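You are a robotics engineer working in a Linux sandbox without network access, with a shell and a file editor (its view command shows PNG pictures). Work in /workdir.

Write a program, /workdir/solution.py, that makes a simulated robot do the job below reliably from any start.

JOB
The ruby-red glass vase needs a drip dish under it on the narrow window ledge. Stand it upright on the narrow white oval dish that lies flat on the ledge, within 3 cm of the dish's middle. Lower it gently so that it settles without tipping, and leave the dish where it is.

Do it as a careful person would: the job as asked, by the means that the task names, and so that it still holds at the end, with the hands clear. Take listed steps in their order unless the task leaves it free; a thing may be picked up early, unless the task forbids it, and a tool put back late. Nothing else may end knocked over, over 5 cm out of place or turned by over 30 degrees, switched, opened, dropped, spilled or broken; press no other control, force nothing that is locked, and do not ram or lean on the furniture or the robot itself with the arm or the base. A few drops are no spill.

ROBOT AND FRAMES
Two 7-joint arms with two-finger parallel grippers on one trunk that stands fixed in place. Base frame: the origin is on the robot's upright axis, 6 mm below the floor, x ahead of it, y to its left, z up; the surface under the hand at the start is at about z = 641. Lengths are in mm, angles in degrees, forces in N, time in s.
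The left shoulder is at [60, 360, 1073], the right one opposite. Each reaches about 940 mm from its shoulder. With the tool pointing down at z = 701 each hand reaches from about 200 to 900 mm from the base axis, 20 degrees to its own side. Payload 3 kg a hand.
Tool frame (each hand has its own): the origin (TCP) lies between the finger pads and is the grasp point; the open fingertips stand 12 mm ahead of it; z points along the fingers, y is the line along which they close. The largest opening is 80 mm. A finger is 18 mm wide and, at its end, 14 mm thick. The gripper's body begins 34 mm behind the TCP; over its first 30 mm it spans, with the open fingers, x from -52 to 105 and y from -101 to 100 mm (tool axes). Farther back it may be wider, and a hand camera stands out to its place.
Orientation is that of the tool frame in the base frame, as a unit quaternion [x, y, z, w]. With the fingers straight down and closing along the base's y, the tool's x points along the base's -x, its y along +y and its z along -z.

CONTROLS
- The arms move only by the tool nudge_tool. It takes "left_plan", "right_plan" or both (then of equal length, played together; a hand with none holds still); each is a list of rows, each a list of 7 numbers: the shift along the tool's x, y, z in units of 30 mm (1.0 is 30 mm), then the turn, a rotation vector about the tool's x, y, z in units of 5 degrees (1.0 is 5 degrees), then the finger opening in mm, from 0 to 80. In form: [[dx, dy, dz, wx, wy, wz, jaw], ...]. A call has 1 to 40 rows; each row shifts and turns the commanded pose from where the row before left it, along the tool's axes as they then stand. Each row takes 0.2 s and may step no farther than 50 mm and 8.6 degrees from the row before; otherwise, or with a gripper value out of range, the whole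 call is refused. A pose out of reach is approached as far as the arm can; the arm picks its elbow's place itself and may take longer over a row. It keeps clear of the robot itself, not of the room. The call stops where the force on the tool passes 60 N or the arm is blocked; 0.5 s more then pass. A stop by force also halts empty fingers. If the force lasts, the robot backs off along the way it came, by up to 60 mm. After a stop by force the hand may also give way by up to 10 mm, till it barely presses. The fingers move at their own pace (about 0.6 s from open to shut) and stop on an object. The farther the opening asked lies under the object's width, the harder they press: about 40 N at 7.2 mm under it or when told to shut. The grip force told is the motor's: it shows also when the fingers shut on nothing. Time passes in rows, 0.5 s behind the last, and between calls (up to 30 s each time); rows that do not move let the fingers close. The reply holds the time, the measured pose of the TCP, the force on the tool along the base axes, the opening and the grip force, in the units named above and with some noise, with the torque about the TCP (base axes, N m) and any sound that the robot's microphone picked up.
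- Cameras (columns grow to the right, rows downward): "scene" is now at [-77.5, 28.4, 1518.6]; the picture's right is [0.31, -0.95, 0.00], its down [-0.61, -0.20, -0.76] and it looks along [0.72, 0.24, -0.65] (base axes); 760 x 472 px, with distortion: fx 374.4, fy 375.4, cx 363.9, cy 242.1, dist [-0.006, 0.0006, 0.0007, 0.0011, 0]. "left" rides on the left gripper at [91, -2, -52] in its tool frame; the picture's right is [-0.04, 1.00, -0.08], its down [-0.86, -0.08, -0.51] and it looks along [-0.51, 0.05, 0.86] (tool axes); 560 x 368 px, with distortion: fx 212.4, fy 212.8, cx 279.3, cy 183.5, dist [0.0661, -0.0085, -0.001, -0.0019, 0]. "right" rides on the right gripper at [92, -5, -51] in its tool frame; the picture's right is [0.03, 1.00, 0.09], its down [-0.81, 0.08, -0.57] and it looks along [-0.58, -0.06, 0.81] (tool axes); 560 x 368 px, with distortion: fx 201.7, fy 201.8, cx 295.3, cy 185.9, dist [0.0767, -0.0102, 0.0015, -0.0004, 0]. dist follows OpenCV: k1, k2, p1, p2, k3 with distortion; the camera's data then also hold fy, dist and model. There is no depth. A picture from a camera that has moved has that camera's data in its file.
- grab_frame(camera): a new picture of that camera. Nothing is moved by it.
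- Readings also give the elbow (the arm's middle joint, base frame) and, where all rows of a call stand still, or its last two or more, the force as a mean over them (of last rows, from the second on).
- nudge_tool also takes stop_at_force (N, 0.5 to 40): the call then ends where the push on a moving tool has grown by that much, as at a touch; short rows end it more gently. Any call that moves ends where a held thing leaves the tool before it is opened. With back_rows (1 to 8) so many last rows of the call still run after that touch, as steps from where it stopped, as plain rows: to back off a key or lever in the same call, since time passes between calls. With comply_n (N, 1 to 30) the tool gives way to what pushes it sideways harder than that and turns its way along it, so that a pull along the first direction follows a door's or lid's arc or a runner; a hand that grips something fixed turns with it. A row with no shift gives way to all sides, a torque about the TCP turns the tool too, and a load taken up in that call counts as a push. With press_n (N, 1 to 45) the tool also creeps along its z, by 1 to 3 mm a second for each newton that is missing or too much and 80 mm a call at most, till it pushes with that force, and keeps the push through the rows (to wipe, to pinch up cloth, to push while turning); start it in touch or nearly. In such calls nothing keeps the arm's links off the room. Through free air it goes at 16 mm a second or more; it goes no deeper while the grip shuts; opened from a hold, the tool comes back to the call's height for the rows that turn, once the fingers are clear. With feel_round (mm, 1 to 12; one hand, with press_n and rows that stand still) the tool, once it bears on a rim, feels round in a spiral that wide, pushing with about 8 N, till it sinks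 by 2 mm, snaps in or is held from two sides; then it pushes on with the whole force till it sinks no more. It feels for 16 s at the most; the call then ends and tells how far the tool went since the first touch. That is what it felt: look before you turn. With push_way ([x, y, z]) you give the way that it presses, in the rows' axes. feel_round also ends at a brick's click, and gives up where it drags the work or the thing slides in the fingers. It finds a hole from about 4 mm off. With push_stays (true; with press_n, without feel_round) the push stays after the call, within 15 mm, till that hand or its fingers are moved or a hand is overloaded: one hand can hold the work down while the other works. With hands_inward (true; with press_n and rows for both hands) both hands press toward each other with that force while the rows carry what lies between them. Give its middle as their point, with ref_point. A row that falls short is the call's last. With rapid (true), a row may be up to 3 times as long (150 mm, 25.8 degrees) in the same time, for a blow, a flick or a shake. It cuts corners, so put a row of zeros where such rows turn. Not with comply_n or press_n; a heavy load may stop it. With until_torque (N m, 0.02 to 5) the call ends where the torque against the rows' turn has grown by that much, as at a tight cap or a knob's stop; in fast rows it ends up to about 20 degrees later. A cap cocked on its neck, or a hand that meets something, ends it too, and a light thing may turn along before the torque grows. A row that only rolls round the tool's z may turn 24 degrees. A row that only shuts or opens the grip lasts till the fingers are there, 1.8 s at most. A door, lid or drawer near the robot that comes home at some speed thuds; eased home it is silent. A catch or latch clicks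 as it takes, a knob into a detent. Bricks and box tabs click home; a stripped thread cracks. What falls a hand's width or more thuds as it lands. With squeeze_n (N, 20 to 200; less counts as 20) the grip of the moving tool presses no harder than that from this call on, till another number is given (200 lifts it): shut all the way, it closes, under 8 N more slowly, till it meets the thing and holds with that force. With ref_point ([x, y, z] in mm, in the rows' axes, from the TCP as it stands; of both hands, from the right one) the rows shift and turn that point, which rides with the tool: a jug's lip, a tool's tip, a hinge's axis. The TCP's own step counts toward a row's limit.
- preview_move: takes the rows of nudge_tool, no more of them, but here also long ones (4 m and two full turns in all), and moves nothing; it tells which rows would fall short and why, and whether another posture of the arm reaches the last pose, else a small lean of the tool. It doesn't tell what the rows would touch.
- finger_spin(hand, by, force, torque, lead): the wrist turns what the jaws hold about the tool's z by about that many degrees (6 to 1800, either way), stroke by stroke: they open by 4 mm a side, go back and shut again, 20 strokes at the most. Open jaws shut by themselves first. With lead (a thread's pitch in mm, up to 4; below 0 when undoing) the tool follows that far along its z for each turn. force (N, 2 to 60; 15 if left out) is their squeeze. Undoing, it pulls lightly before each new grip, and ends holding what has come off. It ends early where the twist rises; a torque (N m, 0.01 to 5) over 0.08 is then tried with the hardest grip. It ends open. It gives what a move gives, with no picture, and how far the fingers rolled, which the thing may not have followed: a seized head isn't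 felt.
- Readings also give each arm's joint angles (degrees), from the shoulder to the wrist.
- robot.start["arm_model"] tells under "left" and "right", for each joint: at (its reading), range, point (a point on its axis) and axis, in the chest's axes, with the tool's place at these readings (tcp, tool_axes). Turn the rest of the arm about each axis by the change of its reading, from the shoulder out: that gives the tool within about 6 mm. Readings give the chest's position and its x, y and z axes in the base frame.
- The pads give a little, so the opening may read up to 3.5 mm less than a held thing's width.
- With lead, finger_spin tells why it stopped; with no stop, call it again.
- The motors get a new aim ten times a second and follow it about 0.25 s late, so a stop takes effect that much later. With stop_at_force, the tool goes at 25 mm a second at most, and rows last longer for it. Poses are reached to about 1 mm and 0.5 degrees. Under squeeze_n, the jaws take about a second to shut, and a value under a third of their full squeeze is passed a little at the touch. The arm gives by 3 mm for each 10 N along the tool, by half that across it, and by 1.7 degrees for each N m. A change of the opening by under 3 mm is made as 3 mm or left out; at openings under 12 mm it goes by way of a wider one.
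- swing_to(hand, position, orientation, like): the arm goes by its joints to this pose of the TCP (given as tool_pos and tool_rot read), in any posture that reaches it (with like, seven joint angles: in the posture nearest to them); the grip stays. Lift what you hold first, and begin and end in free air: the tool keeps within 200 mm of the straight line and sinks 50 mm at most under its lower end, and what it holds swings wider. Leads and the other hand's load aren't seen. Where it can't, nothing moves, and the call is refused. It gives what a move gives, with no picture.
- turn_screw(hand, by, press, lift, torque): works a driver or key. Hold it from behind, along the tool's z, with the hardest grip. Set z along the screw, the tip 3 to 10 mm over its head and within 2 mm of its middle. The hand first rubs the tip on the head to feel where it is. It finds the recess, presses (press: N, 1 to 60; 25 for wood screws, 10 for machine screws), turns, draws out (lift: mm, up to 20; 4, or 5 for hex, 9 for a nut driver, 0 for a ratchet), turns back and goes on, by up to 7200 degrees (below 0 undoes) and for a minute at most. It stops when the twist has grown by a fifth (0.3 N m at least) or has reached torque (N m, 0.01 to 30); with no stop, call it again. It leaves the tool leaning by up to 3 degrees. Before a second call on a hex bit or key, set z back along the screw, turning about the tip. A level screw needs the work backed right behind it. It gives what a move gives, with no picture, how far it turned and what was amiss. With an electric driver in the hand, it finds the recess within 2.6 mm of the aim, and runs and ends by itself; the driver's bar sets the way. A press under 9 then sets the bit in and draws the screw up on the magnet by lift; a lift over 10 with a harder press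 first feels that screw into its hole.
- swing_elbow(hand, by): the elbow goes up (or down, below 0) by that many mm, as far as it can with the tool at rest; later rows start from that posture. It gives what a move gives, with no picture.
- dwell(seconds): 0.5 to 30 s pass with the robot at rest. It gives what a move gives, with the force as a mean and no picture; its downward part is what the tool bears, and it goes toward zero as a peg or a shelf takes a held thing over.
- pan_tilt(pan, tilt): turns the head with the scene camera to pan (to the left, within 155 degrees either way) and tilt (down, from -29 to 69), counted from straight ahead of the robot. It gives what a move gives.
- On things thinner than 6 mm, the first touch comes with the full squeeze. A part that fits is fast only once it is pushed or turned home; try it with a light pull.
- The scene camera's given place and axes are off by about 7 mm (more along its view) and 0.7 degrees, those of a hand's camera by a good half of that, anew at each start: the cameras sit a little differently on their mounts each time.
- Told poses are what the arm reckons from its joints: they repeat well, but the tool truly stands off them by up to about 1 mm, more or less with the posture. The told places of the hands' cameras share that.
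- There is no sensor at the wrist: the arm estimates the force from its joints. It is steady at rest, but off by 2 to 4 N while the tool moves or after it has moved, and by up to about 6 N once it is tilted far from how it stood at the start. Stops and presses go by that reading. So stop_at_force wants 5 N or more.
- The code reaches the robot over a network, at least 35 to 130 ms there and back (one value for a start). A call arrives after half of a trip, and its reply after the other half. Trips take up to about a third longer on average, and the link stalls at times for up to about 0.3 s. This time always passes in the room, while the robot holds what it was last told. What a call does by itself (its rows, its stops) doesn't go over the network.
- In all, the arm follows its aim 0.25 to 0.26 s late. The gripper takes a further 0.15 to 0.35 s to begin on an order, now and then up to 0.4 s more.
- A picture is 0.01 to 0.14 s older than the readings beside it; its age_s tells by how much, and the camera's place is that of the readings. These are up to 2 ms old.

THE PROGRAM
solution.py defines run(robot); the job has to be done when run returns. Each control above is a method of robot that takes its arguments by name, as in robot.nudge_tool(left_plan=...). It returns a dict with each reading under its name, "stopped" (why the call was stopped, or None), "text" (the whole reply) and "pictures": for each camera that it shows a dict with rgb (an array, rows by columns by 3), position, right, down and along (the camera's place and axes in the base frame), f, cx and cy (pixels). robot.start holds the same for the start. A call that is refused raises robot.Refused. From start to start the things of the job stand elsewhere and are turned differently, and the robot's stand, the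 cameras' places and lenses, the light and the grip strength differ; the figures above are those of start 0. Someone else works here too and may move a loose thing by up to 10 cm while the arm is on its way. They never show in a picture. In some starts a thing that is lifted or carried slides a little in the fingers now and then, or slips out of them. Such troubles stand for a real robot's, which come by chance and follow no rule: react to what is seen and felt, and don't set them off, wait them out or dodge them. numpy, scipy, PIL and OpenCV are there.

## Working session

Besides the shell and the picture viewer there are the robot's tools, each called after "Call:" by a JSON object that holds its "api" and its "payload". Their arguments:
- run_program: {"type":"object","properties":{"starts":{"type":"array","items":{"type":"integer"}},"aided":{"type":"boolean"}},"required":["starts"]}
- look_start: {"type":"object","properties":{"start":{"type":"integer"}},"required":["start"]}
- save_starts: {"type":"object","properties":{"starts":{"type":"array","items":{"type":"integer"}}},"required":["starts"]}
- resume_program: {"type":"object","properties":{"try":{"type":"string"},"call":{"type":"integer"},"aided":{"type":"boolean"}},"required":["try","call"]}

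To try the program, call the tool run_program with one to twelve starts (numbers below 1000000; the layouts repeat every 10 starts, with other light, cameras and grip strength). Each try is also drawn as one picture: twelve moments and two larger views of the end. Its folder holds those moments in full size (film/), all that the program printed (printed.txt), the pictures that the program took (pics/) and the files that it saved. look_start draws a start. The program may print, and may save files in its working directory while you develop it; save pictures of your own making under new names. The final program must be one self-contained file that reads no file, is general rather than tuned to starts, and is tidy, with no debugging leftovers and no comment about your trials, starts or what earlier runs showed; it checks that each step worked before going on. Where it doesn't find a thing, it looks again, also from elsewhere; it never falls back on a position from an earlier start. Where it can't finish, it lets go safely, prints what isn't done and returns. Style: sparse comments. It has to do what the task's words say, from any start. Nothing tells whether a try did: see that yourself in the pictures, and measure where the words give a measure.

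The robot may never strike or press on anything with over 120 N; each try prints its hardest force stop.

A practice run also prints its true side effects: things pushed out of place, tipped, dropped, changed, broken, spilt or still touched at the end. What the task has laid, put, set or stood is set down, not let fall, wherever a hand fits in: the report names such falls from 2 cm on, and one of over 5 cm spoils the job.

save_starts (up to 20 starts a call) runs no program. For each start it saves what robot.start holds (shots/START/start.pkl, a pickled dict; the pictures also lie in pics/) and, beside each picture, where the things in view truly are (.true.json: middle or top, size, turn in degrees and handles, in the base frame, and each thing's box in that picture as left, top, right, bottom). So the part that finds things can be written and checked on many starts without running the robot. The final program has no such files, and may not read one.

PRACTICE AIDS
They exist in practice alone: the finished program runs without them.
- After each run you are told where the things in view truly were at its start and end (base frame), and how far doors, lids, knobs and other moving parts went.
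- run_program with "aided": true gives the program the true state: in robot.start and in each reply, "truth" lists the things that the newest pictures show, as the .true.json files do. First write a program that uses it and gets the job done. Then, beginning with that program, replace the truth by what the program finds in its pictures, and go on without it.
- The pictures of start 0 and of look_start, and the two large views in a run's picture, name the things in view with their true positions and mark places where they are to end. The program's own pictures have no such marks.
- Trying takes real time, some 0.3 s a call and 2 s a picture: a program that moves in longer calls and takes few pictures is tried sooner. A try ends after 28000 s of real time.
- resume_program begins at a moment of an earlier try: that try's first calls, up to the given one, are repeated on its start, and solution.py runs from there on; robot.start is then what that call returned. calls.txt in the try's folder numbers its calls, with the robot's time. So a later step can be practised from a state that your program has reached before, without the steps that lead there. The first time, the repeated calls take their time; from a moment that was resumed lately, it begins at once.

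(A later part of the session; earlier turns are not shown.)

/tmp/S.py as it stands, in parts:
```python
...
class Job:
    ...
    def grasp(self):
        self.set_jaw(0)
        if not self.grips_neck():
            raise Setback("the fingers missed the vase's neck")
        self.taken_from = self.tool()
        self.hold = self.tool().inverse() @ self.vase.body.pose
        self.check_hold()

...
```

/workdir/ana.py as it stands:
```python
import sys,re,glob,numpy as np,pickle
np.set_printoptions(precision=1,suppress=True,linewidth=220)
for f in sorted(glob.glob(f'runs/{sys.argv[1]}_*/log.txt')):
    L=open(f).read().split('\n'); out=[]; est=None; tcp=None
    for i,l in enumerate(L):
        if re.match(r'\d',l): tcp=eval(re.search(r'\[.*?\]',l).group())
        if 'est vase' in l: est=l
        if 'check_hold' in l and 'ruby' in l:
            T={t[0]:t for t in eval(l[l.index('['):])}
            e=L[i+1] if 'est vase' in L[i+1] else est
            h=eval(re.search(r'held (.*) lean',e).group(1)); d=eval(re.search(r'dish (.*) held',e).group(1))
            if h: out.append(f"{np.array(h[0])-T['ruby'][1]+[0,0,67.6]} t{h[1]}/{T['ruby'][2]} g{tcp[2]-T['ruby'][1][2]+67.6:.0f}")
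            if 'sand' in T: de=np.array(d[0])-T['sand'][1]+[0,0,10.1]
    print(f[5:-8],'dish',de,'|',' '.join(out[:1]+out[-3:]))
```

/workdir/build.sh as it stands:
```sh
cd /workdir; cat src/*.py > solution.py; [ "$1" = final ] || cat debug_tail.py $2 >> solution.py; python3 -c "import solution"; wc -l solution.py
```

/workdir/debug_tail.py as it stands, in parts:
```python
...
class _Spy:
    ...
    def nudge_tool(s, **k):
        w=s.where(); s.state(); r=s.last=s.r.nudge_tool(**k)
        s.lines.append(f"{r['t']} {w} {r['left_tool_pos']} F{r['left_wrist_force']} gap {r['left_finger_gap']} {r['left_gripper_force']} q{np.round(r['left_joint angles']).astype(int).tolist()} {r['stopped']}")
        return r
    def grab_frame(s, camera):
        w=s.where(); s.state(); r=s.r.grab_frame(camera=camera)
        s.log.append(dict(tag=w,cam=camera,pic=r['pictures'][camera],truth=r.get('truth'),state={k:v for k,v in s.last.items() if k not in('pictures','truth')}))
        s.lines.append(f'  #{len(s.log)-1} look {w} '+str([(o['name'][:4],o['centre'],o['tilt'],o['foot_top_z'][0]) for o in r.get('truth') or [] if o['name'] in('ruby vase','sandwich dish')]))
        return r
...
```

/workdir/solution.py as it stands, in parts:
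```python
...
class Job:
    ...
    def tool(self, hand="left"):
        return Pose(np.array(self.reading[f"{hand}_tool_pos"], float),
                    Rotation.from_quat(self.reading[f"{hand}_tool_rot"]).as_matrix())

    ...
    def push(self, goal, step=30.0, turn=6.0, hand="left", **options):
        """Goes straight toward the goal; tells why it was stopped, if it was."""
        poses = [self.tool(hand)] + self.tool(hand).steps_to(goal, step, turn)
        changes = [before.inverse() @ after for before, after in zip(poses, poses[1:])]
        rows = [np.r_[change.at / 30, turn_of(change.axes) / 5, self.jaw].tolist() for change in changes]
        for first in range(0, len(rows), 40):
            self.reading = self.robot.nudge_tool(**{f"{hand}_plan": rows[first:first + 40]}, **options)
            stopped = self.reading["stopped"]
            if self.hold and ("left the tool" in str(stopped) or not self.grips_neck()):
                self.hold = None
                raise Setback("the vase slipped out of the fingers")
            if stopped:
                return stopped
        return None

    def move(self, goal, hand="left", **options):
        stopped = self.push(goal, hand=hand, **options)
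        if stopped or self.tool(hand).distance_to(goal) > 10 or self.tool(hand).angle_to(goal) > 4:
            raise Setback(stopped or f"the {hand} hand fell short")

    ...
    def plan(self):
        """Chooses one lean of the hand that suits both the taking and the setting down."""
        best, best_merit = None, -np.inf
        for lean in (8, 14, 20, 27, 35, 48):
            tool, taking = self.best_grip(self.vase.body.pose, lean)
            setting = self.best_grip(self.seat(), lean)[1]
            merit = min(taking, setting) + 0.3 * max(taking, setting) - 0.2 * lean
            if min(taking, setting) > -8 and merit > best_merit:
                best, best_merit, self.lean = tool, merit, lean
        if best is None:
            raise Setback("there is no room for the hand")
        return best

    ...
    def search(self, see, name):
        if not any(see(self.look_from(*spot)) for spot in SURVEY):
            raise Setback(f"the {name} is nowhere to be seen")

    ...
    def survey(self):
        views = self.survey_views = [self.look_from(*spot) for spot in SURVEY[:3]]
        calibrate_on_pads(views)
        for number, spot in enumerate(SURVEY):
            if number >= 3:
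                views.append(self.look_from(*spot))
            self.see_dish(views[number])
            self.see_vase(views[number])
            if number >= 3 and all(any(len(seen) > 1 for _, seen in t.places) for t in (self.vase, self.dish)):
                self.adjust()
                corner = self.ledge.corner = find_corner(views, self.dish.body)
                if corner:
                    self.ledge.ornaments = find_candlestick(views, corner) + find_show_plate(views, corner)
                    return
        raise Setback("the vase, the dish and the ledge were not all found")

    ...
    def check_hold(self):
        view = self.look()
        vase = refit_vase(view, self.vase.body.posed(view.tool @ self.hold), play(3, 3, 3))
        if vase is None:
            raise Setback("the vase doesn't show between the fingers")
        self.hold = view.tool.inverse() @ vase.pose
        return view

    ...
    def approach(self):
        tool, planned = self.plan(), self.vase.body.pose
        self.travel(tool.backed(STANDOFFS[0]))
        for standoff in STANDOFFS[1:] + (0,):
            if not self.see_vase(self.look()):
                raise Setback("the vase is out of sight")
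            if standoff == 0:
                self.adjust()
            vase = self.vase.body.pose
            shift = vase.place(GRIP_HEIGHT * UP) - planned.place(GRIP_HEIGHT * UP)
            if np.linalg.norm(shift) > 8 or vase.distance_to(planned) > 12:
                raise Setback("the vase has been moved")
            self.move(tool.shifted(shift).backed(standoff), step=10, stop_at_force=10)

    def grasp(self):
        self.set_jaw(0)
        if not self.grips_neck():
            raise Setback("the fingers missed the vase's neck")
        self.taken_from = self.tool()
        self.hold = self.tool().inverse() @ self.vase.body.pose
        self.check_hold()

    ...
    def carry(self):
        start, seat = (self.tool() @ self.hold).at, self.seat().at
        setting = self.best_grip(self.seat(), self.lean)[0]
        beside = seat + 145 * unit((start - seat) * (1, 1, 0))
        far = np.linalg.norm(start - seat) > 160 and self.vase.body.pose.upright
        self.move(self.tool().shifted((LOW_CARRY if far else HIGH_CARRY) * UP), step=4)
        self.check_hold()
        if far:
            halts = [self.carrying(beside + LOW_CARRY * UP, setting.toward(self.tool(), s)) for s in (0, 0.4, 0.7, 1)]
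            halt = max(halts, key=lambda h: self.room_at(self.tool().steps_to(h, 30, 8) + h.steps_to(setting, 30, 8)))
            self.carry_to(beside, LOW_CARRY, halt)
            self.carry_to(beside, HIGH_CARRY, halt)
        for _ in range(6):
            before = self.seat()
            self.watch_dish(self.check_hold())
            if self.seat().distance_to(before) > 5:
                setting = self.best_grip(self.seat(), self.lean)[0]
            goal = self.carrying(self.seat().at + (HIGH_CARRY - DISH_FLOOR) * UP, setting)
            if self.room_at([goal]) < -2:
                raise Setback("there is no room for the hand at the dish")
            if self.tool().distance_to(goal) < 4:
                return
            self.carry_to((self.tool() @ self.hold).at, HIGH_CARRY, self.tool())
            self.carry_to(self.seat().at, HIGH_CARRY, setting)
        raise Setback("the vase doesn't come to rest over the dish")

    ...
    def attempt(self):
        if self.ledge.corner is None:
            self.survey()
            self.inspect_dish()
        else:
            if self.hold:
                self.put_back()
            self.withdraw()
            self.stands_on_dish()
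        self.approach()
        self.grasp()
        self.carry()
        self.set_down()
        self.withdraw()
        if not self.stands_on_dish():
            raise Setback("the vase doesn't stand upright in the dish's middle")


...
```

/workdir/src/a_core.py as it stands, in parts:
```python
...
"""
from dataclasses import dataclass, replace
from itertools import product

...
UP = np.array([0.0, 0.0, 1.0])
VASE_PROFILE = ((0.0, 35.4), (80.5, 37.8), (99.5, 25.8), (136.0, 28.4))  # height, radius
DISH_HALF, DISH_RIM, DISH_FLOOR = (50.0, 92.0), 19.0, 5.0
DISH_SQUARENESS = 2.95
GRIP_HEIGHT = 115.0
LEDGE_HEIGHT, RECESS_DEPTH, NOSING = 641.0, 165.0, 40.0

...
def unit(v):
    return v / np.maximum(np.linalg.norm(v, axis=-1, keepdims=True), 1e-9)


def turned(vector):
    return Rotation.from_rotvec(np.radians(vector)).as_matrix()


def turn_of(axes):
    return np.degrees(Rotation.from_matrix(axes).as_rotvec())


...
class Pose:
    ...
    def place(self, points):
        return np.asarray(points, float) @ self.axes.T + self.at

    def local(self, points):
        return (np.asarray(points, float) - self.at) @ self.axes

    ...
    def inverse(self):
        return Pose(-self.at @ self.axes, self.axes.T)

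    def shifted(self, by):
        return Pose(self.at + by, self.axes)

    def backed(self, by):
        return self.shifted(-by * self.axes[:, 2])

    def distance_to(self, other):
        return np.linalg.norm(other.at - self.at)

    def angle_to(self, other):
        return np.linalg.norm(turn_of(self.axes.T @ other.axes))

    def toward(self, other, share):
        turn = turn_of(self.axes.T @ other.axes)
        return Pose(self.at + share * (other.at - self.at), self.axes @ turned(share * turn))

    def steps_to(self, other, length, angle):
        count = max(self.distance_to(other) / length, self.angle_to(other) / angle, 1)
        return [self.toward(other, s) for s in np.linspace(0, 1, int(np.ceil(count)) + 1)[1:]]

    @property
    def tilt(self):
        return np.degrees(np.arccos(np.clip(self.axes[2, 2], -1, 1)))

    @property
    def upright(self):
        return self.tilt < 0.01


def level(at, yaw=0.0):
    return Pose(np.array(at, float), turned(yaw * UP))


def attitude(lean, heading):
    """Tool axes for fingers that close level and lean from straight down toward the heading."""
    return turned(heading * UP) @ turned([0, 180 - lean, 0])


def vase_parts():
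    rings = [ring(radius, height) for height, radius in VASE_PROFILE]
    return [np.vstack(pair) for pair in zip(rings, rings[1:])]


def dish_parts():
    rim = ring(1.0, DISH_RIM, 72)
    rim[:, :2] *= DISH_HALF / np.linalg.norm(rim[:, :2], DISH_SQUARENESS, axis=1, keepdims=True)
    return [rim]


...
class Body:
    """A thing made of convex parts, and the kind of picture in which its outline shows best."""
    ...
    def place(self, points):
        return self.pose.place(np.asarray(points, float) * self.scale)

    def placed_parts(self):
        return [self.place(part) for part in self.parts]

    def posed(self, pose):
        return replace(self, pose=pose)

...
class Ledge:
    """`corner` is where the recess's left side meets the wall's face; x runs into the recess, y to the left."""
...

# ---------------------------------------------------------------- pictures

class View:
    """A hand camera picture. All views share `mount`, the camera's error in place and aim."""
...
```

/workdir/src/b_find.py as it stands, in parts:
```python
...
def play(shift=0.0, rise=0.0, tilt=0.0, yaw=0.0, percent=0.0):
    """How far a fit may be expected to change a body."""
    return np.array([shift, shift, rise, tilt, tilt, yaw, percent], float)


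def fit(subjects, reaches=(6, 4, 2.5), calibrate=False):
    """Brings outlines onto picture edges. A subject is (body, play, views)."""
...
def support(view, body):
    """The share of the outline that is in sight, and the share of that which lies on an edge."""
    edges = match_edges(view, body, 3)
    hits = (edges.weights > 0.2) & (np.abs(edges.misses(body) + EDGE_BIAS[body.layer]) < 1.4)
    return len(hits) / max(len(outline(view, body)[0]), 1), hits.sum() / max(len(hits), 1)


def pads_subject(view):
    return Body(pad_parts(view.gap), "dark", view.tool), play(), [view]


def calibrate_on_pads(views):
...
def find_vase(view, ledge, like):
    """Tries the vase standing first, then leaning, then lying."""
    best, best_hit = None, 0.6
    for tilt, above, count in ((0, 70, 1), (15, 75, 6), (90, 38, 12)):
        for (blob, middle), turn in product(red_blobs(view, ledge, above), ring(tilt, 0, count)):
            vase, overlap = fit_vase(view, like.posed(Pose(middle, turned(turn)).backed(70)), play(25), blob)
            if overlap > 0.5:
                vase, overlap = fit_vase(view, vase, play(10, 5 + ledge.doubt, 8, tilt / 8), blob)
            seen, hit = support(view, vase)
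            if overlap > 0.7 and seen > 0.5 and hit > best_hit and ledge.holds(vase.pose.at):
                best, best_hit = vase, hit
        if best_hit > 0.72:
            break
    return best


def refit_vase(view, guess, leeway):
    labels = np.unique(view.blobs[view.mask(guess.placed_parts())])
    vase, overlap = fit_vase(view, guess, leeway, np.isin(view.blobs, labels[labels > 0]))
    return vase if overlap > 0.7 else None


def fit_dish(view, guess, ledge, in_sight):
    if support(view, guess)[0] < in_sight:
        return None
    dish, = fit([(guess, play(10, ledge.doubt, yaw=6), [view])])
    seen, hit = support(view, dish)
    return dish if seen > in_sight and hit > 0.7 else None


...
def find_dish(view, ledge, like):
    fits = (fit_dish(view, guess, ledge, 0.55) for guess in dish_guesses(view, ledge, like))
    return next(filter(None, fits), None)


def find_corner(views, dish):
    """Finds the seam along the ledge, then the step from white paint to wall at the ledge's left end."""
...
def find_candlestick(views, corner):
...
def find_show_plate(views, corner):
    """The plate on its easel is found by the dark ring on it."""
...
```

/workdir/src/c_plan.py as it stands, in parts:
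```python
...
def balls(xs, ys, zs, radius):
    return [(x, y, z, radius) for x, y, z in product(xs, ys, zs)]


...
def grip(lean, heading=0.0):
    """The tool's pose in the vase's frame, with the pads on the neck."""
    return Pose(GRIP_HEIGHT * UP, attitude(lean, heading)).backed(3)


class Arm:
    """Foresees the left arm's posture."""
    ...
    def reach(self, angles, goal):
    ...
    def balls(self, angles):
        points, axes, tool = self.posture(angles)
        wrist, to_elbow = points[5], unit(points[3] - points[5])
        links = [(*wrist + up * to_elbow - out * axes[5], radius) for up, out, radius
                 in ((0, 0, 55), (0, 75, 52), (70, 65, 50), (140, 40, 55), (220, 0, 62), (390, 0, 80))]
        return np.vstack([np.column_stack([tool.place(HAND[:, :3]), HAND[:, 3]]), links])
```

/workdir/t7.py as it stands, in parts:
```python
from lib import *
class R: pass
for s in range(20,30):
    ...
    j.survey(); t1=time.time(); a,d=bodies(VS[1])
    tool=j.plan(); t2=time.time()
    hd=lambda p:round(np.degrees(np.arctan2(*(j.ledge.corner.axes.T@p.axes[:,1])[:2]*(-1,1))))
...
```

View /workdir/v/a.jpg

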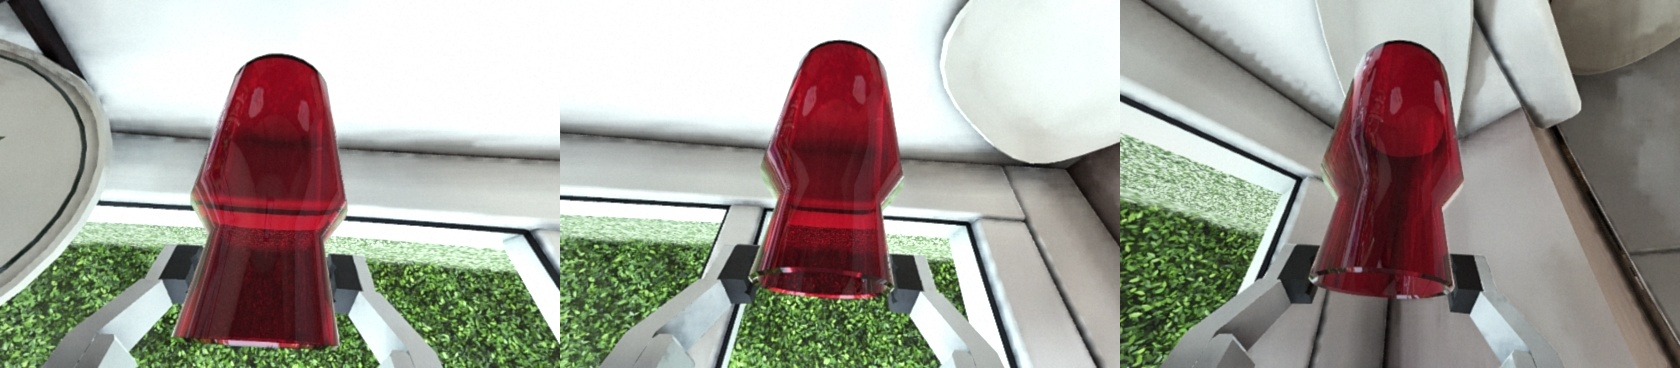

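```bash
cd /workdir && python3 - <<'E'
s=open('src/a_core.py').read()
s=s.replace("GRIP_HEIGHT = 115.0\n","").replace("DISH_HALF, DISH_RIM","VASE_RADIUS, NECK_HEIGHT, NECK_WIDTH = 38.0, 110.0, 55.0\nDISH_HALF, DISH_RIM",1)
open('src/a_core.py','w').write(s)
s=open('src/c_plan.py').read()
s=s.replace("""with the pads on the neck.\"\"\"
    return Pose(GRIP_HEIGHT * UP,""","""with the pads on the neck and the palm off the lip.\"\"\"
    return Pose((NECK_HEIGHT + 0.2 * lean) * UP,""")
open('src/c_plan.py','w').write(s)
s=open('src/b_find.py').read()
s=s.replace("best, best_hit = None, 0.6","best, best_hit = None, 0.45")
open('src/b_find.py','w').write(s)
E
cat > src/d_job.py <<'E'


# ---------------------------------------------------------------- the job

LOOKOUTS = ((390, 230, -15), (390, 60, 15), (390, -120, -5), (390, -270, 0),
            (330, 300, 5), (330, 130, -20), (410, -40, 20), (330, -200, 20))  # x, y, heading
TRAVEL_HEIGHT = 315
STANDOFFS = (175, 110, 55, 0)
LOW_CARRY, HIGH_CARRY = 14, 28
AMPLE_ROOM = 28.0
ATTEMPTS = 10


class Setback(Exception):
    pass


@dataclass
class Sighting:
    body: Body
    views: list


class Track:
    """A thing as last seen, and each place where it stood with the views that showed it there."""

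    def __init__(self, parts, layer):
        self.body, self.sightings = Body(parts, layer, None), []

    @property
    def pose(self):
        return self.body.pose

    def note(self, view, body, within):
        self.body = body
        same = next((s for s in self.sightings if s.body.pose.distance_to(body.pose) < within), None)
        if same is None:
            same = Sighting(body, [])
            self.sightings.append(same)
        same.views = sorted(same.views + [view], key=lambda v: v.camera.distance_to(body.pose))[:10]
        return same

    def confirmed(self):
        return [s for s in self.sightings if len(s.views) > 1 and s.body.pose.upright]


class Job:
    def __init__(self, robot):
        self.robot, self.reading, self.arm = robot, robot.start, Arm(robot.start)
        self.mount, self.pad_views = np.zeros(6), []
        self.ledge = Ledge(LEDGE_HEIGHT, doubt=8)
        self.vase, self.dish = Track(vase_parts(), "ruby"), Track(dish_parts(), "grey")
        self.dish_inspected = False
        self.jaw, self.lean = 80, None
        self.hold = None  # the vase in the tool's frame, while it is held
        self.refuge = None  # the tool's last pose over a spot where the vase can stand

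    # Moving

    def tool(self, hand="left"):
        return Pose(np.array(self.reading[f"{hand}_tool_pos"], float),
                    Rotation.from_quat(self.reading[f"{hand}_tool_rot"]).as_matrix())

    def grips_neck(self):
        gap, force = self.reading["left_finger_gap"], self.reading["left_gripper_force"]
        return abs(gap - NECK_WIDTH * self.vase.body.scale) < 6 and force > 4

    def push(self, goal, step=30.0, turn=6.0, hand="left", **options):
        """Goes straight toward the goal; tells why it was stopped, if it was."""
        poses = [self.tool(hand)] + self.tool(hand).steps_to(goal, step, turn)
        changes = [before.inverse() @ after for before, after in zip(poses, poses[1:])]
        rows = [np.r_[change.at / 30, turn_of(change.axes) / 5, self.jaw].tolist() for change in changes]
        for first in range(0, len(rows), 40):
            self.reading = self.robot.nudge_tool(**{f"{hand}_plan": rows[first:first + 40]}, **options)
            stopped = self.reading["stopped"]
            if self.hold and not self.grips_neck():
                self.hold = None
                raise Setback("the vase slipped out of the fingers")
            if stopped:
                return stopped
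        return None

    def move(self, goal, hand="left", **options):
        stopped = self.push(goal, hand=hand, **options)
        if stopped or self.tool(hand).distance_to(goal) > 12 or self.tool(hand).angle_to(goal) > 4:
            raise Setback(stopped or f"the {hand} hand fell short")

    def set_jaw(self, opening):
        self.jaw = float(opening)
        self.reading = self.robot.nudge_tool(left_plan=[[0, 0, 0, 0, 0, 0, self.jaw]] * 2)

    def raised(self, pose):
        return pose.shifted(max(self.ledge.height + TRAVEL_HEIGHT - pose.at[2], 0) * UP)

    def travel(self, goal):
        """Goes over the ornaments, and round by the room where the recess is too tight."""
        route, corner = [self.raised(self.tool()), self.raised(goal)], self.ledge.corner
        if corner and self.room_at(route[0].steps_to(route[1], 40, 10)) < 10:
            route[1:1] = [pose.shifted(-max(corner.local(pose.at)[0] + 150, 0) * corner.axes[:, 0]) for pose in route]
        for pose in route + [goal]:
            if self.tool().distance_to(pose) > 5 or self.tool().angle_to(pose) > 2:
                self.move(pose)

    # Planning

    def room_at(self, poses):
        angles, room = np.array(self.reading["left_joint angles"]), AMPLE_ROOM
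        for pose in poses:
            angles = self.arm.reach(angles, pose)
            if angles is None:
                return -np.inf
            room = min(room, self.ledge.clearance(self.arm.balls(angles)))
        return room

    def best_grip(self, vase, lean):
        """The roomiest tool pose at a vase with that pose, and its merit."""
        frame = Pose(vase.at, vase.tipping() @ self.ledge.corner.axes)
        easy = self.ledge.corner @ grip(8)
        best, best_merit = None, -np.inf
        for tool in sorted((frame @ grip(lean, heading) for heading in range(-180, 180, 9)), key=easy.angle_to):
            effort = 0.12 * easy.angle_to(tool)
            if easy.angle_to(tool) > 110 or AMPLE_ROOM - effort < best_merit:
                break
            room = self.room_at([tool.backed(by) for by in STANDOFFS])
            if room > 0 and room - effort > best_merit:
                best, best_merit = tool, room - effort
        return best, best_merit

    def plan_grip(self):
        """Chooses one lean of the hand that suits both the taking and the setting down."""
        best, best_merit = None, -np.inf
        for lean in (8, 14, 20, 27, 35, 48):
            tool, taking = self.best_grip(self.vase.pose, lean)
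            setting = self.best_grip(self.seat(), lean)[1]
            merit = min(taking, setting) + 0.3 * max(taking, setting) - 0.2 * lean
            if merit > best_merit:
                best, best_merit, self.lean = tool, merit, lean
        if best is None:
            raise Setback("there is no room for the hand")
        return best

    def seat(self):
        return level(self.dish.body.place(DISH_FLOOR * UP))

    def beyond_rim(self, foot):
        rim = self.dish.body.placed_parts()[0][:, :2].astype(np.float32)
        return -cv2.pointPolygonTest(rim, (float(foot[0]), float(foot[1])), True)

    def carrying(self, spot, above, like):
        """The tool pose, headed like the given one, that holds the vase upright so far above the ledge."""
        vase = like @ self.hold
        return Pose(np.append(spot[:2], self.ledge.height + above), vase.tipping().T @ vase.axes) @ self.hold.inverse()

    # Looking

    def look(self):
        picture = self.robot.grab_frame(camera="left")["pictures"]["left"]
        return View(picture, self.tool(), self.reading["left_finger_gap"], self.mount)

    def look_from(self, x, y, heading):
        self.travel(Pose(np.array([x, y, self.ledge.height + TRAVEL_HEIGHT]), attitude(3, heading)))
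        return self.look()

    def see_vase(self, view):
        vase, doubt = find_vase(view, self.ledge, self.vase.body), self.ledge.doubt
        if vase is None:
            return False
        off_dish = self.beyond_rim(vase.pose.at) if self.dish.pose else np.inf
        if vase.pose.tilt < (12 if off_dish > VASE_RADIUS + 5 else 2.5 + doubt):
            foot = np.append(vase.pose.at[:2], self.ledge.height + DISH_FLOOR * (off_dish < 0))
            vase = refit_vase(view, vase.posed(level(foot)), play(10, doubt)) or vase
        self.vase.note(view, vase, 4 + 2 * doubt)
        return True

    def see_dish(self, view):
        known, doubt = self.dish.body, self.ledge.doubt
        dish = (known.pose and fit_dish(view, known, self.ledge, 0.35)) or find_dish(view, self.ledge, known)
        if dish is None:
            return False
        sighting = self.dish.note(view, dish, 4 + 2 * doubt)
        self.dish.body, = fit([(dish, play(10, doubt, yaw=6), sighting.views)], (3,))
        return True

    def search(self, see, name):
        if not see(self.look()) and not any(see(self.look_from(*spot)) for spot in LOOKOUTS):
            raise Setback(f"the {name} is nowhere to be seen")

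    def adjust(self):
        """Fits the camera's mount, the ledge's height and the things to all views from before the first grasp."""
        if self.refuge:
            return
        seen = [(track, sighting) for track in (self.dish, self.vase) for sighting in track.confirmed()]
        subjects = [(s.body, play(10, 10, yaw=5 * (track is self.dish), percent=1), s.views) for track, s in seen]
        bodies = fit(subjects + [pads_subject(view) for view in self.pad_views], (7, 4, 2.5), calibrate=True)
        for (track, sighting), body in zip(seen, bodies):
            sighting.body = body
            if self.ledge.doubt or track.pose.distance_to(body.pose) < 6:
                track.body = body
        self.ledge.height, self.ledge.doubt = bodies[0].pose.at[2], 0.0

    def check_hold(self, view):
        vase = refit_vase(view, self.vase.body.posed(view.tool @ self.hold), play(4, 8, 4))
        if vase is None:
            raise Setback("the vase doesn't show between the fingers")
        self.hold = view.tool.inverse() @ vase.pose
        return vase.pose

    def check_dish(self, view):
        seen, hit = support(view, self.dish.body)
        if not self.see_dish(view) and seen > 0.25 and hit < 0.4:
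            self.dish_inspected = False
            raise Setback("the dish isn't where it was")

    def check_result(self):
        self.search(self.see_dish, "dish")
        self.search(self.see_vase, "vase")
        if not self.vase.pose.upright or self.vase.pose.distance_to(self.seat()) > 20:
            raise Setback("the vase doesn't stand upright in the dish's middle")

    # Steps

    def park_right_hand(self):
        lifted = self.raised(self.tool("right")).shifted([-20, 0, 50])
        for spot in (lifted.at, np.array([350, -600, lifted.at[2]])):
            self.move(Pose(spot, lifted.axes), hand="right")

    def survey(self):
        self.pad_views = [self.look_from(*spot) for spot in LOOKOUTS[:3]]
        calibrate_on_pads(self.pad_views)
        views = []
        for view in chain(self.pad_views, (self.look_from(*spot) for spot in LOOKOUTS[3:])):
            views.append(view)
            self.see_dish(view)
            self.see_vase(view)
            if len(views) > 3 and self.vase.confirmed() and self.dish.confirmed():
                self.adjust()
                corner = self.ledge.corner = find_corner(views, self.dish.body)
                if corner:
                    self.ledge.ornaments = find_candlestick(views, corner) + find_show_plate(views, corner)
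                    return
        raise Setback("the vase, the dish and the ledge were not all found")

    def inspect_dish(self):
        tool = self.best_grip(self.seat().shifted(70 * UP), 8)[0]
        if tool and self.room_at([tool]) > 10:
            self.travel(tool.backed(100))
            self.see_dish(self.look())
            self.move(tool, step=10, stop_at_force=10)
        self.search(self.see_dish, "dish")
        self.adjust()
        self.back_off()
        self.dish_inspected = True

    def approach(self):
        """Comes down in stages, with a look at the vase before each."""
        tool, planned = self.plan_grip(), self.vase.pose
        self.travel(tool.backed(STANDOFFS[0]))
        for stage, standoff in enumerate(STANDOFFS[1:] + (0,)):
            if not self.see_vase(self.look()):
                raise Setback("the vase is out of sight")
            if stage == 2:
                self.adjust()
            shift = self.vase.pose.place(NECK_HEIGHT * UP) - planned.place(NECK_HEIGHT * UP)
            if np.linalg.norm(shift) > 7 or self.vase.pose.distance_to(planned) > 12:
                raise Setback("the vase isn't where it was")
            self.move(tool.shifted(shift).backed(standoff), step=10, stop_at_force=10)

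    def pick_up(self):
        self.set_jaw(NECK_WIDTH * self.vase.body.scale - 11)
        if not self.grips_neck():
            raise Setback("the fingers missed the vase's neck")
        self.refuge, self.hold = self.tool(), self.tool().inverse() @ self.vase.pose
        self.move(self.tool().shifted(LOW_CARRY * UP), step=4)

    def carry(self):
        """Carries the vase low and in legs, short ones across the dish's rim, and looks after each."""
        for _ in range(30):
            view = self.look()
            vase, tool = self.check_hold(view), self.tool()
            self.check_dish(view)
            clearance = self.beyond_rim(vase.at) - VASE_RADIUS
            if clearance > 3:
                self.refuge = tool
                if vase.local(tool.at)[2] > grip(self.lean).at[2] + 8:
                    raise Setback("the vase has slid in the fingers")
            way = (self.seat().at - vase.at) * (1, 1, 0)
            if np.linalg.norm(way) < 3 and vase.tilt < 3:
                return
            setting = self.best_grip(self.seat(), self.lean)[0]
            if setting is None:
                raise Setback("there is no room for the hand at the dish")
            low = clearance > 20 and vase.tilt < 5
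            height, leg = (LOW_CARRY, min(clearance - 10, 80)) if low else (HIGH_CARRY, 20)
            if vase.at[2] < self.ledge.height + height - 3:
                self.move(tool.shifted((self.ledge.height + height - vase.at[2]) * UP), step=4)
            share = leg / max(np.linalg.norm(way), leg)
            goals = [self.carrying(vase.at + share * way, height, tool.toward(setting, turn))
                     for turn in (share, share ** 3, share ** 0.3)]
            goal = max(goals, key=lambda g: min(self.room_at(self.tool().steps_to(g, 30, 8)), 15))
            self.move(goal, step=10, turn=3, stop_at_force=12)
        raise Setback("the vase doesn't come to rest over the dish")

    def set_down(self):
        seat = self.seat()
        for above, step in ((HIGH_CARRY - 4, 2.0), (DISH_FLOOR + 6, 1.5), (DISH_FLOOR - 9, 0.6)):
            touched = self.push(self.carrying(seat.at, above, self.tool()), step=step, stop_at_force=6)
            vase = self.check_hold(self.look())
            if touched:
                break
        if not touched or vase.distance_to(seat) > 8 or vase.tilt > 5:
            raise Setback("the vase hasn't settled in the dish")
        self.hold = None

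    def put_back(self):
        spot, vase = (self.refuge @ self.hold).at, self.tool() @ self.hold
        if np.linalg.norm((spot - vase.at)[:2]) > 5 and self.beyond_rim(vase.at) < VASE_RADIUS + 3:
            self.push(self.carrying(vase.at, HIGH_CARRY + 4, self.tool()), step=4)
            self.push(self.carrying(spot, HIGH_CARRY + 4, self.refuge), step=10, turn=3, stop_at_force=12)
        self.push(self.carrying((self.tool() @ self.hold).at, -10, self.tool()), step=0.8, stop_at_force=6)
        self.hold = None

    def back_off(self):
        rise = self.ledge.height + NECK_HEIGHT + STANDOFFS[1] - self.tool().at[2]
        if rise > 5:
            self.push(self.tool().backed(rise), step=10, stop_at_force=15)

    def let_go(self):
        if self.hold:
            with suppress(Setback):
                self.put_back()
        if self.jaw < 80:
            self.set_jaw(80)
        self.back_off()

    def attempt(self):
        if self.tool("right").at[1] > -550:
            self.park_right_hand()
        if self.ledge.corner:
            self.let_go()
            self.search(self.see_vase, "vase")
        else:
            self.survey()
        if not self.dish_inspected:
            self.inspect_dish()
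        self.approach()
        self.pick_up()
        self.carry()
        self.set_down()
        self.let_go()
        self.check_result()

    def retire(self):
        self.let_go()
        x, y, heading = LOOKOUTS[1]
        self.travel(self.raised(Pose(np.array([x, y, 0.0]), attitude(3, heading))))


def run(robot):
    job = Job(robot)
    outcome = "Not done: the vase does not stand on the dish."
    for _ in range(ATTEMPTS):
        try:
            job.attempt()
        except (Setback, robot.Refused) as setback:
            print(f"Setback: {setback}.")
        else:
            outcome = f"Done: the vase stands {job.vase.pose.distance_to(job.seat()):.0f} mm from the dish's middle."
            break
    try:
        job.retire()
    except (Setback, robot.Refused) as setback:
        print(f"The hand is not fully drawn back: {setback}.")
    print(outcome)
E
sed -i 's/^from itertools import product/from itertools import chain, product/; s/^from dataclasses import dataclass, replace/from contextlib import suppress\nfrom dataclasses import dataclass, replace/' src/a_core.py
python3 - <<'E'
s=open('/workdir/src/a_core.py').read()
s=s.replace("""    @property
    def tilt(self):""","""    def tipping(self):
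        \"\"\"The least turn that takes the vertical to this pose's z.\"\"\"
        return turned(self.tilt * unit(np.cross(UP, self.axes[:, 2])))

    @property
    def tilt(self):""")
open('/workdir/src/a_core.py','w').write(s)
E
sed -i "s/'check_hold' in l and/('look carry' in l or 'look set_down' in l) and/" ana.py
sed -i 's/j.plan()/j.plan_grip()/' t7.py; python3 t7.py; bash build.sh
```

```text
20 [ 0.47 -0.59 -1.71] [ 0.99 -1.21 -1.91] 117 lean 8 0 28 0 28 2.9 0.4
21 [ 0.62 -1.78  0.33] [ 0.36 -2.43  0.14] 117 lean 8 0 28 0 28 3.5 0.5
22 [ 0.93  0.66 -2.93] [ 0.54  1.29 -2.95] 117 lean 8 0 28 0 28 3.0 0.8
23 [-0.39  0.43 -0.19] [-1.23 -0.94 -0.35] 117 lean 8 0 28 0 28 2.8 0.6
24 [ 0.32 -0.18 -1.46] [ 0.35 -0.71 -1.72] 117 lean 14 0 27 0 28 3.4 0.4
25 [-0.3   0.39 -1.45] [-0.68 -1.13 -1.63] 117 lean 20 -9 18 54 22 3.4 1.5
26 [ 0.46  1.26 -1.66] [ 0.95  0.05 -1.81] 117 lean 8 0 28 0 28 2.6 0.6
27 [ 0.42  0.18 -1.44] [ 0.28 -0.58 -1.64] 100 lean 8 0 28 0 26 2.6 0.5
28 [ 0.05 -0.3  -1.83] [-0.74 -1.65 -1.74] 117 lean 8 0 28 0 28 2.7 0.4
29 [-0.46 -0.88 -2.58] [ 0.09 -0.82 -2.89] 117 lean 27 -18 19 0 28 5.2 1.2
974 solution.py
```

Call:
{"api": "run_program", "payload": {"starts": [30,35,7,20,41,49], "aided": true}}

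```text
start 30: the program ran to its end; ended at 99 s after 71 calls; force stops 0; side effects: none; picture: runs/006_start30/film.png
truly, at the start (base frame, mm): ruby vase middle [606.0, -26.0, 708.0], turned 140.0 degrees; sandwich dish middle [583.0, 180.0, 651.0], turned -142.0 degrees; carved candlestick middle [533.0, -341.0, 754.0], turned -177.0 degrees; show plate middle [644.0, -327.0, 732.0], turned -97.0 degrees; plate easel middle [626.0, -325.0, 701.0], turned -97.0 degrees; sugar tab of the shopping reminder middle [485.0, 537.0, 1256.0], turned to 0.0 degrees (shut 0.0, open 150.0); soda tab of the shopping reminder middle [485.0, 537.0, 1292.0], turned to 0.0 degrees (shut 0.0, open 150.0); soap tab of the shopping reminder middle [480.0, 503.0, 1329.0], turned to 150.0 degrees (shut 0.0, open 150.0)
truly, at the end (base frame, mm): ruby vase middle [585.0, 179.0, 713.0], turned 147.0 degrees; sandwich dish middle [583.0, 180.0, 651.0], turned -142.0 degrees; cut glass vase middle [609.0, -638.0, 720.0], turned -127.0 degrees; hydrangea posy middle [626.0, -802.0, 754.0], turned -177.0 degrees; carved candlestick middle [533.0, -341.0, 754.0], turned -177.0 degrees; ramekin middle [562.0, -701.0, 662.0], turned -92.0 degrees; nectarine middle [285.0, -839.0, 651.0], turned 11.0 degrees; nectarine middle [288.0, -920.0, 696.0], turned -162.0 degrees
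truly, parts that move: sugar tab of the shopping reminder turns from 0 (shut) to 150 (open) degrees: 0 at the start, 0 to 0 on the way, 0 at the end; soda tab of the shopping reminder turns from 0 (shut) to 150 (open) degrees: 0 at the start, 0 to 0 on the way, 0 at the end; soap tab of the shopping reminder turns from 0 (shut) to 150 (open) degrees: 150 at the start, 150 to 150 on the way, 150 at the end; radiator bleed knob turns from 0 (shut) to 90 (open) degrees: -0 at the start, -0 to -0 on the way, -0 at the end
Setback: the vase isn't where it was.
Done: the vase stands 2 mm from the dish's middle.

start 35: the program ran to its end; ended at 116 s after 75 calls; force stops 0; side effects: none; picture: runs/006_start35/film.png
truly, at the start (base frame, mm): ruby vase middle [643.0, -125.0, 702.0], turned 125.0 degrees; sandwich dish middle [591.0, 326.0, 645.0], turned -36.0 degrees; carved candlestick middle [528.0, -252.0, 764.0], turned 178.0 degrees; show plate middle [642.0, -303.0, 726.0], turned -99.0 degrees; plate easel middle [624.0, -300.0, 695.0], turned -99.0 degrees; soda tab of the shopping reminder middle [511.0, 567.0, 1286.0], turned to 0.0 degrees (shut 0.0, open 150.0); soap tab of the shopping reminder middle [505.0, 533.0, 1323.0], turned to 150.0 degrees (shut 0.0, open 150.0); posy vase middle [666.0, -479.0, 680.0], turned -128.0 degrees; salt tab of the shopping reminder middle [511.0, 567.0, 1359.0], turned to 0.0 degrees (shut 0.0, open 150.0)
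truly, at the end (base frame, mm): ruby vase middle [592.0, 326.0, 707.0], turned 170.0 degrees; sandwich dish middle [591.0, 326.0, 645.0], turned -36.0 degrees; hydrangea posy middle [608.0, -777.0, 748.0], turned -179.0 degrees; carved candlestick middle [528.0, -252.0, 764.0], turned 178.0 degrees; cut glass vase middle [596.0, -606.0, 714.0], turned 162.0 degrees; ramekin middle [543.0, -661.0, 656.0], turned -89.0 degrees; nectarine middle [265.0, -806.0, 639.0], turned 9.0 degrees; nectarine middle [266.0, -883.0, 682.0], turned -164.0 degrees
truly, parts that move: soda tab of the shopping reminder turns from 0 (shut) to 150 (open) degrees: 0 at the start, 0 to 0 on the way, 0 at the end; soap tab of the shopping reminder turns from 0 (shut) to 150 (open) degrees: 150 at the start, 150 to 150 on the way, 150 at the end; salt tab of the shopping reminder turns from 0 (shut) to 150 (open) degrees: 0 at the start, 0 to 0 on the way, 0 at the end; radiator bleed knob turns from 0 (shut) to 90 (open) degrees: -0 at the start, -0 to -0 on the way, -0 at the end
Setback: the vase isn't where it was.
Done: the vase stands 1 mm from the dish's middle.

start 7: the program ran to its end; ended at 115 s after 78 calls; force stops 0; side effects: none; picture: runs/006_start7/film.png
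truly, at the start (base frame, mm): ruby vase middle [595.0, -172.0, 710.0], turned -62.0 degrees; sandwich dish middle [646.0, 149.0, 653.0], turned 90.0 degrees; carved candlestick middle [537.0, -453.0, 763.0], turned 175.0 degrees; show plate middle [649.0, -455.0, 734.0], turned -105.0 degrees; plate easel middle [631.0, -450.0, 703.0], turned -105.0 degrees; soda tab of the shopping reminder middle [611.0, 423.0, 1294.0], turned to 0.0 degrees (shut 0.0, open 150.0); soap tab of the shopping reminder middle [602.0, 391.0, 1330.0], turned to 150.0 degrees (shut 0.0, open 150.0)
truly, at the end (base frame, mm): ruby vase middle [646.0, 147.0, 715.0], turned -37.0 degrees; sandwich dish middle [646.0, 148.0, 653.0], turned 90.0 degrees; carved candlestick middle [537.0, -453.0, 763.0], turned 175.0 degrees; cut glass vase middle [585.0, -751.0, 722.0], turned -163.0 degrees; show plate middle [649.0, -455.0, 734.0], turned -105.0 degrees; hydrangea posy middle [564.0, -923.0, 756.0], turned 175.0 degrees; posy vase middle [651.0, -633.0, 688.0], turned 163.0 degrees
truly, parts that move: soda tab of the shopping reminder turns from 0 (shut) to 150 (open) degrees: 0 at the start, 0 to 0 on the way, 0 at the end; soap tab of the shopping reminder turns from 0 (shut) to 150 (open) degrees: 150 at the start, 150 to 150 on the way, 150 at the end; radiator bleed knob turns from 0 (shut) to 90 (open) degrees: -0 at the start, -0 to -0 on the way, -0 at the end
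Setback: the vase has slid in the fingers.
Done: the vase stands 2 mm from the dish's middle.

start 20: the program ran to its end; ended at 79 s after 60 calls; force stops 0; side effects: none; picture: runs/006_start20/film.png
truly, at the start (base frame, mm): ruby vase middle [606.0, -26.0, 708.0], turned 140.0 degrees; sandwich dish middle [583.0, 180.0, 651.0], turned -142.0 degrees; carved candlestick middle [533.0, -341.0, 754.0], turned -177.0 degrees; show plate middle [644.0, -327.0, 732.0], turned -97.0 degrees; yeast tab of the shopping reminder middle [485.0, 537.0, 1110.0], turned to 0.0 degrees (shut 0.0, open 150.0); plate easel middle [626.0, -325.0, 701.0], turned -97.0 degrees; vinegar tab of the shopping reminder middle [485.0, 537.0, 1146.0], turned to 0.0 degrees (shut 0.0, open 150.0); posy vase middle [661.0, -492.0, 686.0], turned 146.0 degrees; milk tab of the shopping reminder middle [479.0, 672.0, 1110.0], turned to 0.0 degrees (shut 0.0, open 150.0)
truly, at the end (base frame, mm): ruby vase middle [584.0, 180.0, 713.0], turned 139.0 degrees; sandwich dish middle [584.0, 180.0, 651.0], turned -142.0 degrees; hydrangea posy middle [626.0, -802.0, 754.0], turned -177.0 degrees; cut glass vase middle [609.0, -638.0, 720.0], turned -127.0 degrees; carved candlestick middle [533.0, -341.0, 754.0], turned -177.0 degrees; ramekin middle [562.0, -701.0, 662.0], turned -92.0 degrees; nectarine middle [285.0, -839.0, 651.0], turned 11.0 degrees
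truly, parts that move: yeast tab of the shopping reminder turns from 0 (shut) to 150 (open) degrees: 0 at the start, 0 to 0 on the way, 0 at the end; vinegar tab of the shopping reminder turns from 0 (shut) to 150 (open) degrees: 0 at the start, 0 to 0 on the way, 0 at the end; milk tab of the shopping reminder turns from 0 (shut) to 150 (open) degrees: 0 at the start, 0 to 0 on the way, 0 at the end; radiator bleed knob turns from 0 (shut) to 90 (open) degrees: -0 at the start, -0 to -0 on the way, -0 at the end
Done: the vase stands 1 mm from the dish's middle.

start 41: the program ran to its end; ended at 96 s after 66 calls; force stops 0; side effects: none; picture: runs/006_start41/film.png
truly, at the start (base frame, mm): ruby vase middle [579.0, -192.0, 706.0], turned 79.0 degrees; sandwich dish middle [667.0, 245.0, 649.0], turned -171.0 degrees; carved candlestick middle [545.0, -361.0, 762.0], turned -178.0 degrees; show plate middle [658.0, -340.0, 731.0], turned -103.0 degrees; plate easel middle [640.0, -336.0, 699.0], turned -103.0 degrees; posy vase middle [650.0, -514.0, 684.0], turned 129.0 degrees; radiator bleed knob middle [490.0, 152.0, 482.0], turned to -0.0 degrees (shut 0.0, open 90.0)
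truly, at the end (base frame, mm): ruby vase middle [666.0, 245.0, 711.0], turned 79.0 degrees; sandwich dish middle [666.0, 245.0, 649.0], turned -171.0 degrees; hydrangea posy middle [597.0, -811.0, 753.0], turned 177.0 degrees; carved candlestick middle [545.0, -361.0, 762.0], turned -178.0 degrees; cut glass vase middle [618.0, -653.0, 718.0], turned -159.0 degrees; ramekin middle [547.0, -711.0, 660.0], turned -141.0 degrees
truly, parts that move: radiator bleed knob turns from 0 (shut) to 90 (open) degrees: -0 at the start, -0 to -0 on the way, -0 at the end
Done: the vase stands 1 mm from the dish's middle.

start 49: the program ran to its end; ended at 90 s after 62 calls; force stops 0; side effects: none; picture: runs/006_start49/film.png
truly, at the start (base frame, mm): ruby vase middle [637.0, -243.0, 702.0], turned 160.0 degrees; sandwich dish middle [592.0, -30.0, 645.0], turned -25.0 degrees; carved candlestick middle [519.0, -368.0, 749.0], turned 150.0 degrees; show plate middle [627.0, -402.0, 726.0], turned -100.0 degrees; plate easel middle [609.0, -398.0, 695.0], turned -100.0 degrees; posy vase middle [641.0, -578.0, 680.0], turned -134.0 degrees; yeast tab of the shopping reminder middle [513.0, 470.0, 1103.0], turned to 0.0 degrees (shut 0.0, open 150.0); vinegar tab of the shopping reminder middle [513.0, 470.0, 1140.0], turned to 0.0 degrees (shut 0.0, open 150.0); cut glass vase middle [593.0, -710.0, 714.0], turned 173.0 degrees; tea tab of the shopping reminder middle [513.0, 470.0, 1176.0], turned to 0.0 degrees (shut 0.0, open 150.0)
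truly, at the end (base frame, mm): ruby vase middle [592.0, -31.0, 707.0], turned 178.0 degrees; sandwich dish middle [592.0, -30.0, 645.0], turned -25.0 degrees; carved candlestick middle [519.0, -368.0, 749.0], turned 150.0 degrees; cut glass vase middle [593.0, -710.0, 714.0], turned 173.0 degrees; hydrangea posy middle [595.0, -868.0, 748.0], turned -148.0 degrees; posy vase middle [641.0, -578.0, 680.0], turned -134.0 degrees; ramekin middle [533.0, -779.0, 655.0], turned -125.0 degrees; show plate middle [627.0, -402.0, 726.0], turned -100.0 degrees
truly, parts that move: yeast tab of the shopping reminder turns from 0 (shut) to 150 (open) degrees: 0 at the start, 0 to 0 on the way, 0 at the end; vinegar tab of the shopping reminder turns from 0 (shut) to 150 (open) degrees: 0 at the start, 0 to 0 on the way, 0 at the end; tea tab of the shopping reminder turns from 0 (shut) to 150 (open) degrees: 0 at the start, 0 to 0 on the way, 0 at the end; radiator bleed knob turns from 0 (shut) to 90 (open) degrees: -0 at the start, -0 to -0 on the way, -0 at the end
Done: the vase stands 0 mm from the dish's middle.
```

```bash
cd /workdir && python3 ana.py 006; cut -c1-200 runs/006_start7/log.txt | sed -n '/pick_up/,$p' | grep -v "est vase" | sed 's/ q\[[^]]*\]//; s/, (.sand.*//' | head -64
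```

```text
006_start20 dish [-0.5 -0.5 -2.3] | [-0.5 -0.8 -1.1] t0.4/0 g113 [ 0.  -1.3 -2.1] t0.3/1 g113 [ 0.1 -0.2 -1.4] t0.2/1 g113 [-0.5 -0.5 -2. ] t0.3/1 g113
006_start30 dish [ 1.6 -0.1 -2.4] | [ 1.   0.6 -1.3] t0.2/0 g113 [ 1.1  0.2 -1.2] t0.3/0 g113 [-0.4  1.1 -0.4] t0.4/0 g113 [ 0.8  0.2 -1.4] t0.3/0 g113
006_start35 dish [-0.7 -1.2 -1.4] | [-0.8 -0.4 -0.6] t2.1/0 g114 [-0.9  0.1 -0.7] t0.2/0 g114 [-0.5  0.1 -0.3] t0.2/0 g114 [ 0.1  0.7 -0.6] t0.4/1 g114
006_start41 dish [ 1.1 -0.7 -1.7] | [-0.3 -0.7  0.1] t0.4/0 g113 [ 0.7 -0.3 -0.4] t0.1/0 g113 [ 1.2 -0.3  0.4] t0.3/1 g113 [ 0.3 -0.3  0.5] t0.5/0 g113
006_start49 dish [-0.1 -0.3 -1.9] | [-0.1 -0.4 -0.2] t0.2/0 g115 [-1.  -0.6 -1.2] t0.4/1 g115 [ 0.2 -0.6 -1.1] t0.1/0 g115 [-0.5  0.2 -1.2] t0.0/0 g115
006_start7 dish [-0.8  0.7 -1.8] | [-0.8  0.  -0.7] t0.2/0 g112 [-0.1 -0.3 -2.3] t0.3/0 g113 [-0.4  0.6 -1.2] t0.3/0 g113 [-0.1 -0.3 -2.3] t0.2/0 g113
45.7 pick_up/set_jaw [594.9, -171.8, 755.4] F[-1.0, -1.0, -2.4] gap 55.2 24.1 None
47.1 pick_up [594.2, -171.3, 769.9] F[-1.8, 0.1, -4.6] gap 55.2 24.9 None
  #10 look carry [('ruby', [595.0, -171.0, 725.0], 0, 657.0)
51.9 carry [607.9, -91.6, 768.8] F[-1.5, 0.0, -1.8] gap 57.2 25.7 None
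  #11 look carry [('ruby', [607.0, -92.0, 710.0], 0, 642.0)
54.0 let_go/put_back [607.3, -92.8, 768.7] F[-1.3, -0.2, -4.7] gap 57.2 25.0 stopped in row 6 (left hand): the force on the tool changed by as much as was asked; the com
55.2 let_go/set_jaw [607.4, -92.8, 768.7] F[-1.3, -0.3, -2.6] gap 80.0 0.0 None
59.5 let_go/back_off [594.6, -91.6, 860.2] F[-1.7, -2.1, -3.6] gap 80.0 0.0 None
  #12 look search [('ruby', [608.0, -93.0, 710.0], 0, 642.0)
61.6 approach/travel [594.2, -90.7, 955.3] F[-2.4, 0.2, -3.2] gap 80.0 0.0 None
63.2 approach/travel [582.6, -90.5, 955.8] F[-2.6, -1.7, -1.7] gap 80.0 0.0 None
64.8 approach/travel [582.8, -89.4, 929.4] F[-0.4, -1.0, -0.6] gap 80.0 0.1 None
  #13 look approach [('ruby', [608.0, -93.0, 710.0], 0, 642.0)
68.2 approach [590.5, -92.2, 864.8] F[-1.4, 0.4, -0.3] gap 80.0 0.0 None
  #14 look approach [('ruby', [608.0, -93.0, 710.0], 0, 642.0)
71.3 approach [598.7, -92.2, 810.4] F[-2.0, -1.0, -1.6] gap 80.0 0.2 None
  #15 look approach [('ruby', [608.0, -93.0, 710.0], 0, 642.0)
74.4 approach [606.4, -92.3, 755.7] F[-1.8, 0.5, -1.7] gap 80.0 0.0 None
  #16 look approach [('ruby', [608.0, -93.0, 710.0], 0, 642.0)
75.5 approach [606.4, -92.4, 756.0] F[-0.6, 0.8, -1.3] gap 80.0 0.0 None
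76.9 pick_up/set_jaw [607.4, -92.3, 755.6] F[-0.6, 1.3, -1.6] gap 54.4 24.8 None
78.3 pick_up [607.0, -92.4, 769.6] F[-0.6, 0.1, -4.7] gap 54.4 24.9 None
  #17 look carry [('ruby', [608.0, -93.0, 724.0], 0, 656.0)
82.4 carry [620.2, -13.8, 768.6] F[-1.7, -1.2, -4.1] gap 54.4 25.3 None
  #18 look carry [('ruby', [621.0, -14.0, 723.0], 0, 655.0)
85.9 carry [630.3, 51.1, 769.0] F[0.0, -2.2, -3.1] gap 54.4 25.2 None
  #19 look carry [('ruby', [631.0, 51.0, 723.0], 0, 656.0)
87.5 carry [630.4, 51.0, 782.6] F[-2.3, -1.5, -2.6] gap 54.4 24.8 None
89.0 carry [632.8, 70.9, 783.0] F[0.1, -1.3, -5.6] gap 54.4 24.1 None
  #20 look carry [('ruby', [633.0, 71.0, 737.0], 0, 670.0)
90.7 carry [635.8, 90.0, 783.1] F[-1.1, -1.1, -6.0] gap 54.4 24.8 None
  #21 look carry [('ruby', [636.0, 91.0, 737.0], 0, 670.0)
92.3 carry [638.8, 109.8, 783.2] F[-1.2, -3.0, -4.8] gap 54.4 25.2 None
  #22 look carry [('ruby', [639.0, 110.0, 738.0], 0, 670.0)
94.0 carry [642.0, 130.6, 782.9] F[-0.9, -3.1, -4.9] gap 54.4 25.2 None
  #23 look carry [('ruby', [642.0, 131.0, 737.0], 0, 670.0)
95.7 carry [644.7, 148.4, 784.0] F[-3.3, -1.9, -2.2] gap 54.4 25.2 None
  #24 look carry [('ruby', [646.0, 148.0, 739.0], 0, 671.0)
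97.1 set_down [644.1, 148.9, 779.9] F[-1.5, -0.5, -4.0] gap 54.4 25.2 None
  #25 look set_down [('ruby', [645.0, 149.0, 734.0], 0, 667.0)
99.8 set_down [645.4, 147.9, 766.4] F[-2.6, 1.2, -3.3] gap 54.4 25.1 None
  #26 look set_down [('ruby', [646.0, 148.0, 721.0], 0, 653.0)
104.0 set_down [644.9, 147.5, 760.9] F[-1.6, 1.0, -5.0] gap 54.4 24.9 stopped in row 17 (left hand): the force on the tool changed by as much as was asked; the commanded
  #27 look set_down [('ruby', [646.0, 147.0, 715.0], 0, 647.0)
105.6 let_go/set_jaw [645.0, 147.5, 761.0] F[-1.3, 0.3, -3.3] gap 80.0 0.1 None
110.2 let_go/back_off [631.7, 145.2, 859.7] F[-2.7, -1.7, -3.2] gap 80.0 0.0 None
  #28 look check_result/search [('ruby', [646.0, 147.0, 715.0], 0, 647.0)
  #29 look check_result/search [('ruby', [646.0, 147.0, 715.0], 0, 647.0)
112.1 retire/travel [631.5, 144.8, 955.6] F[-1.0, 1.0, -2.6] gap 80.0 0.0 None
114.5 retire/travel [390.3, 60.6, 956.7] F[0.0, -1.9, -1.6] gap 80.0 0.0 None
```

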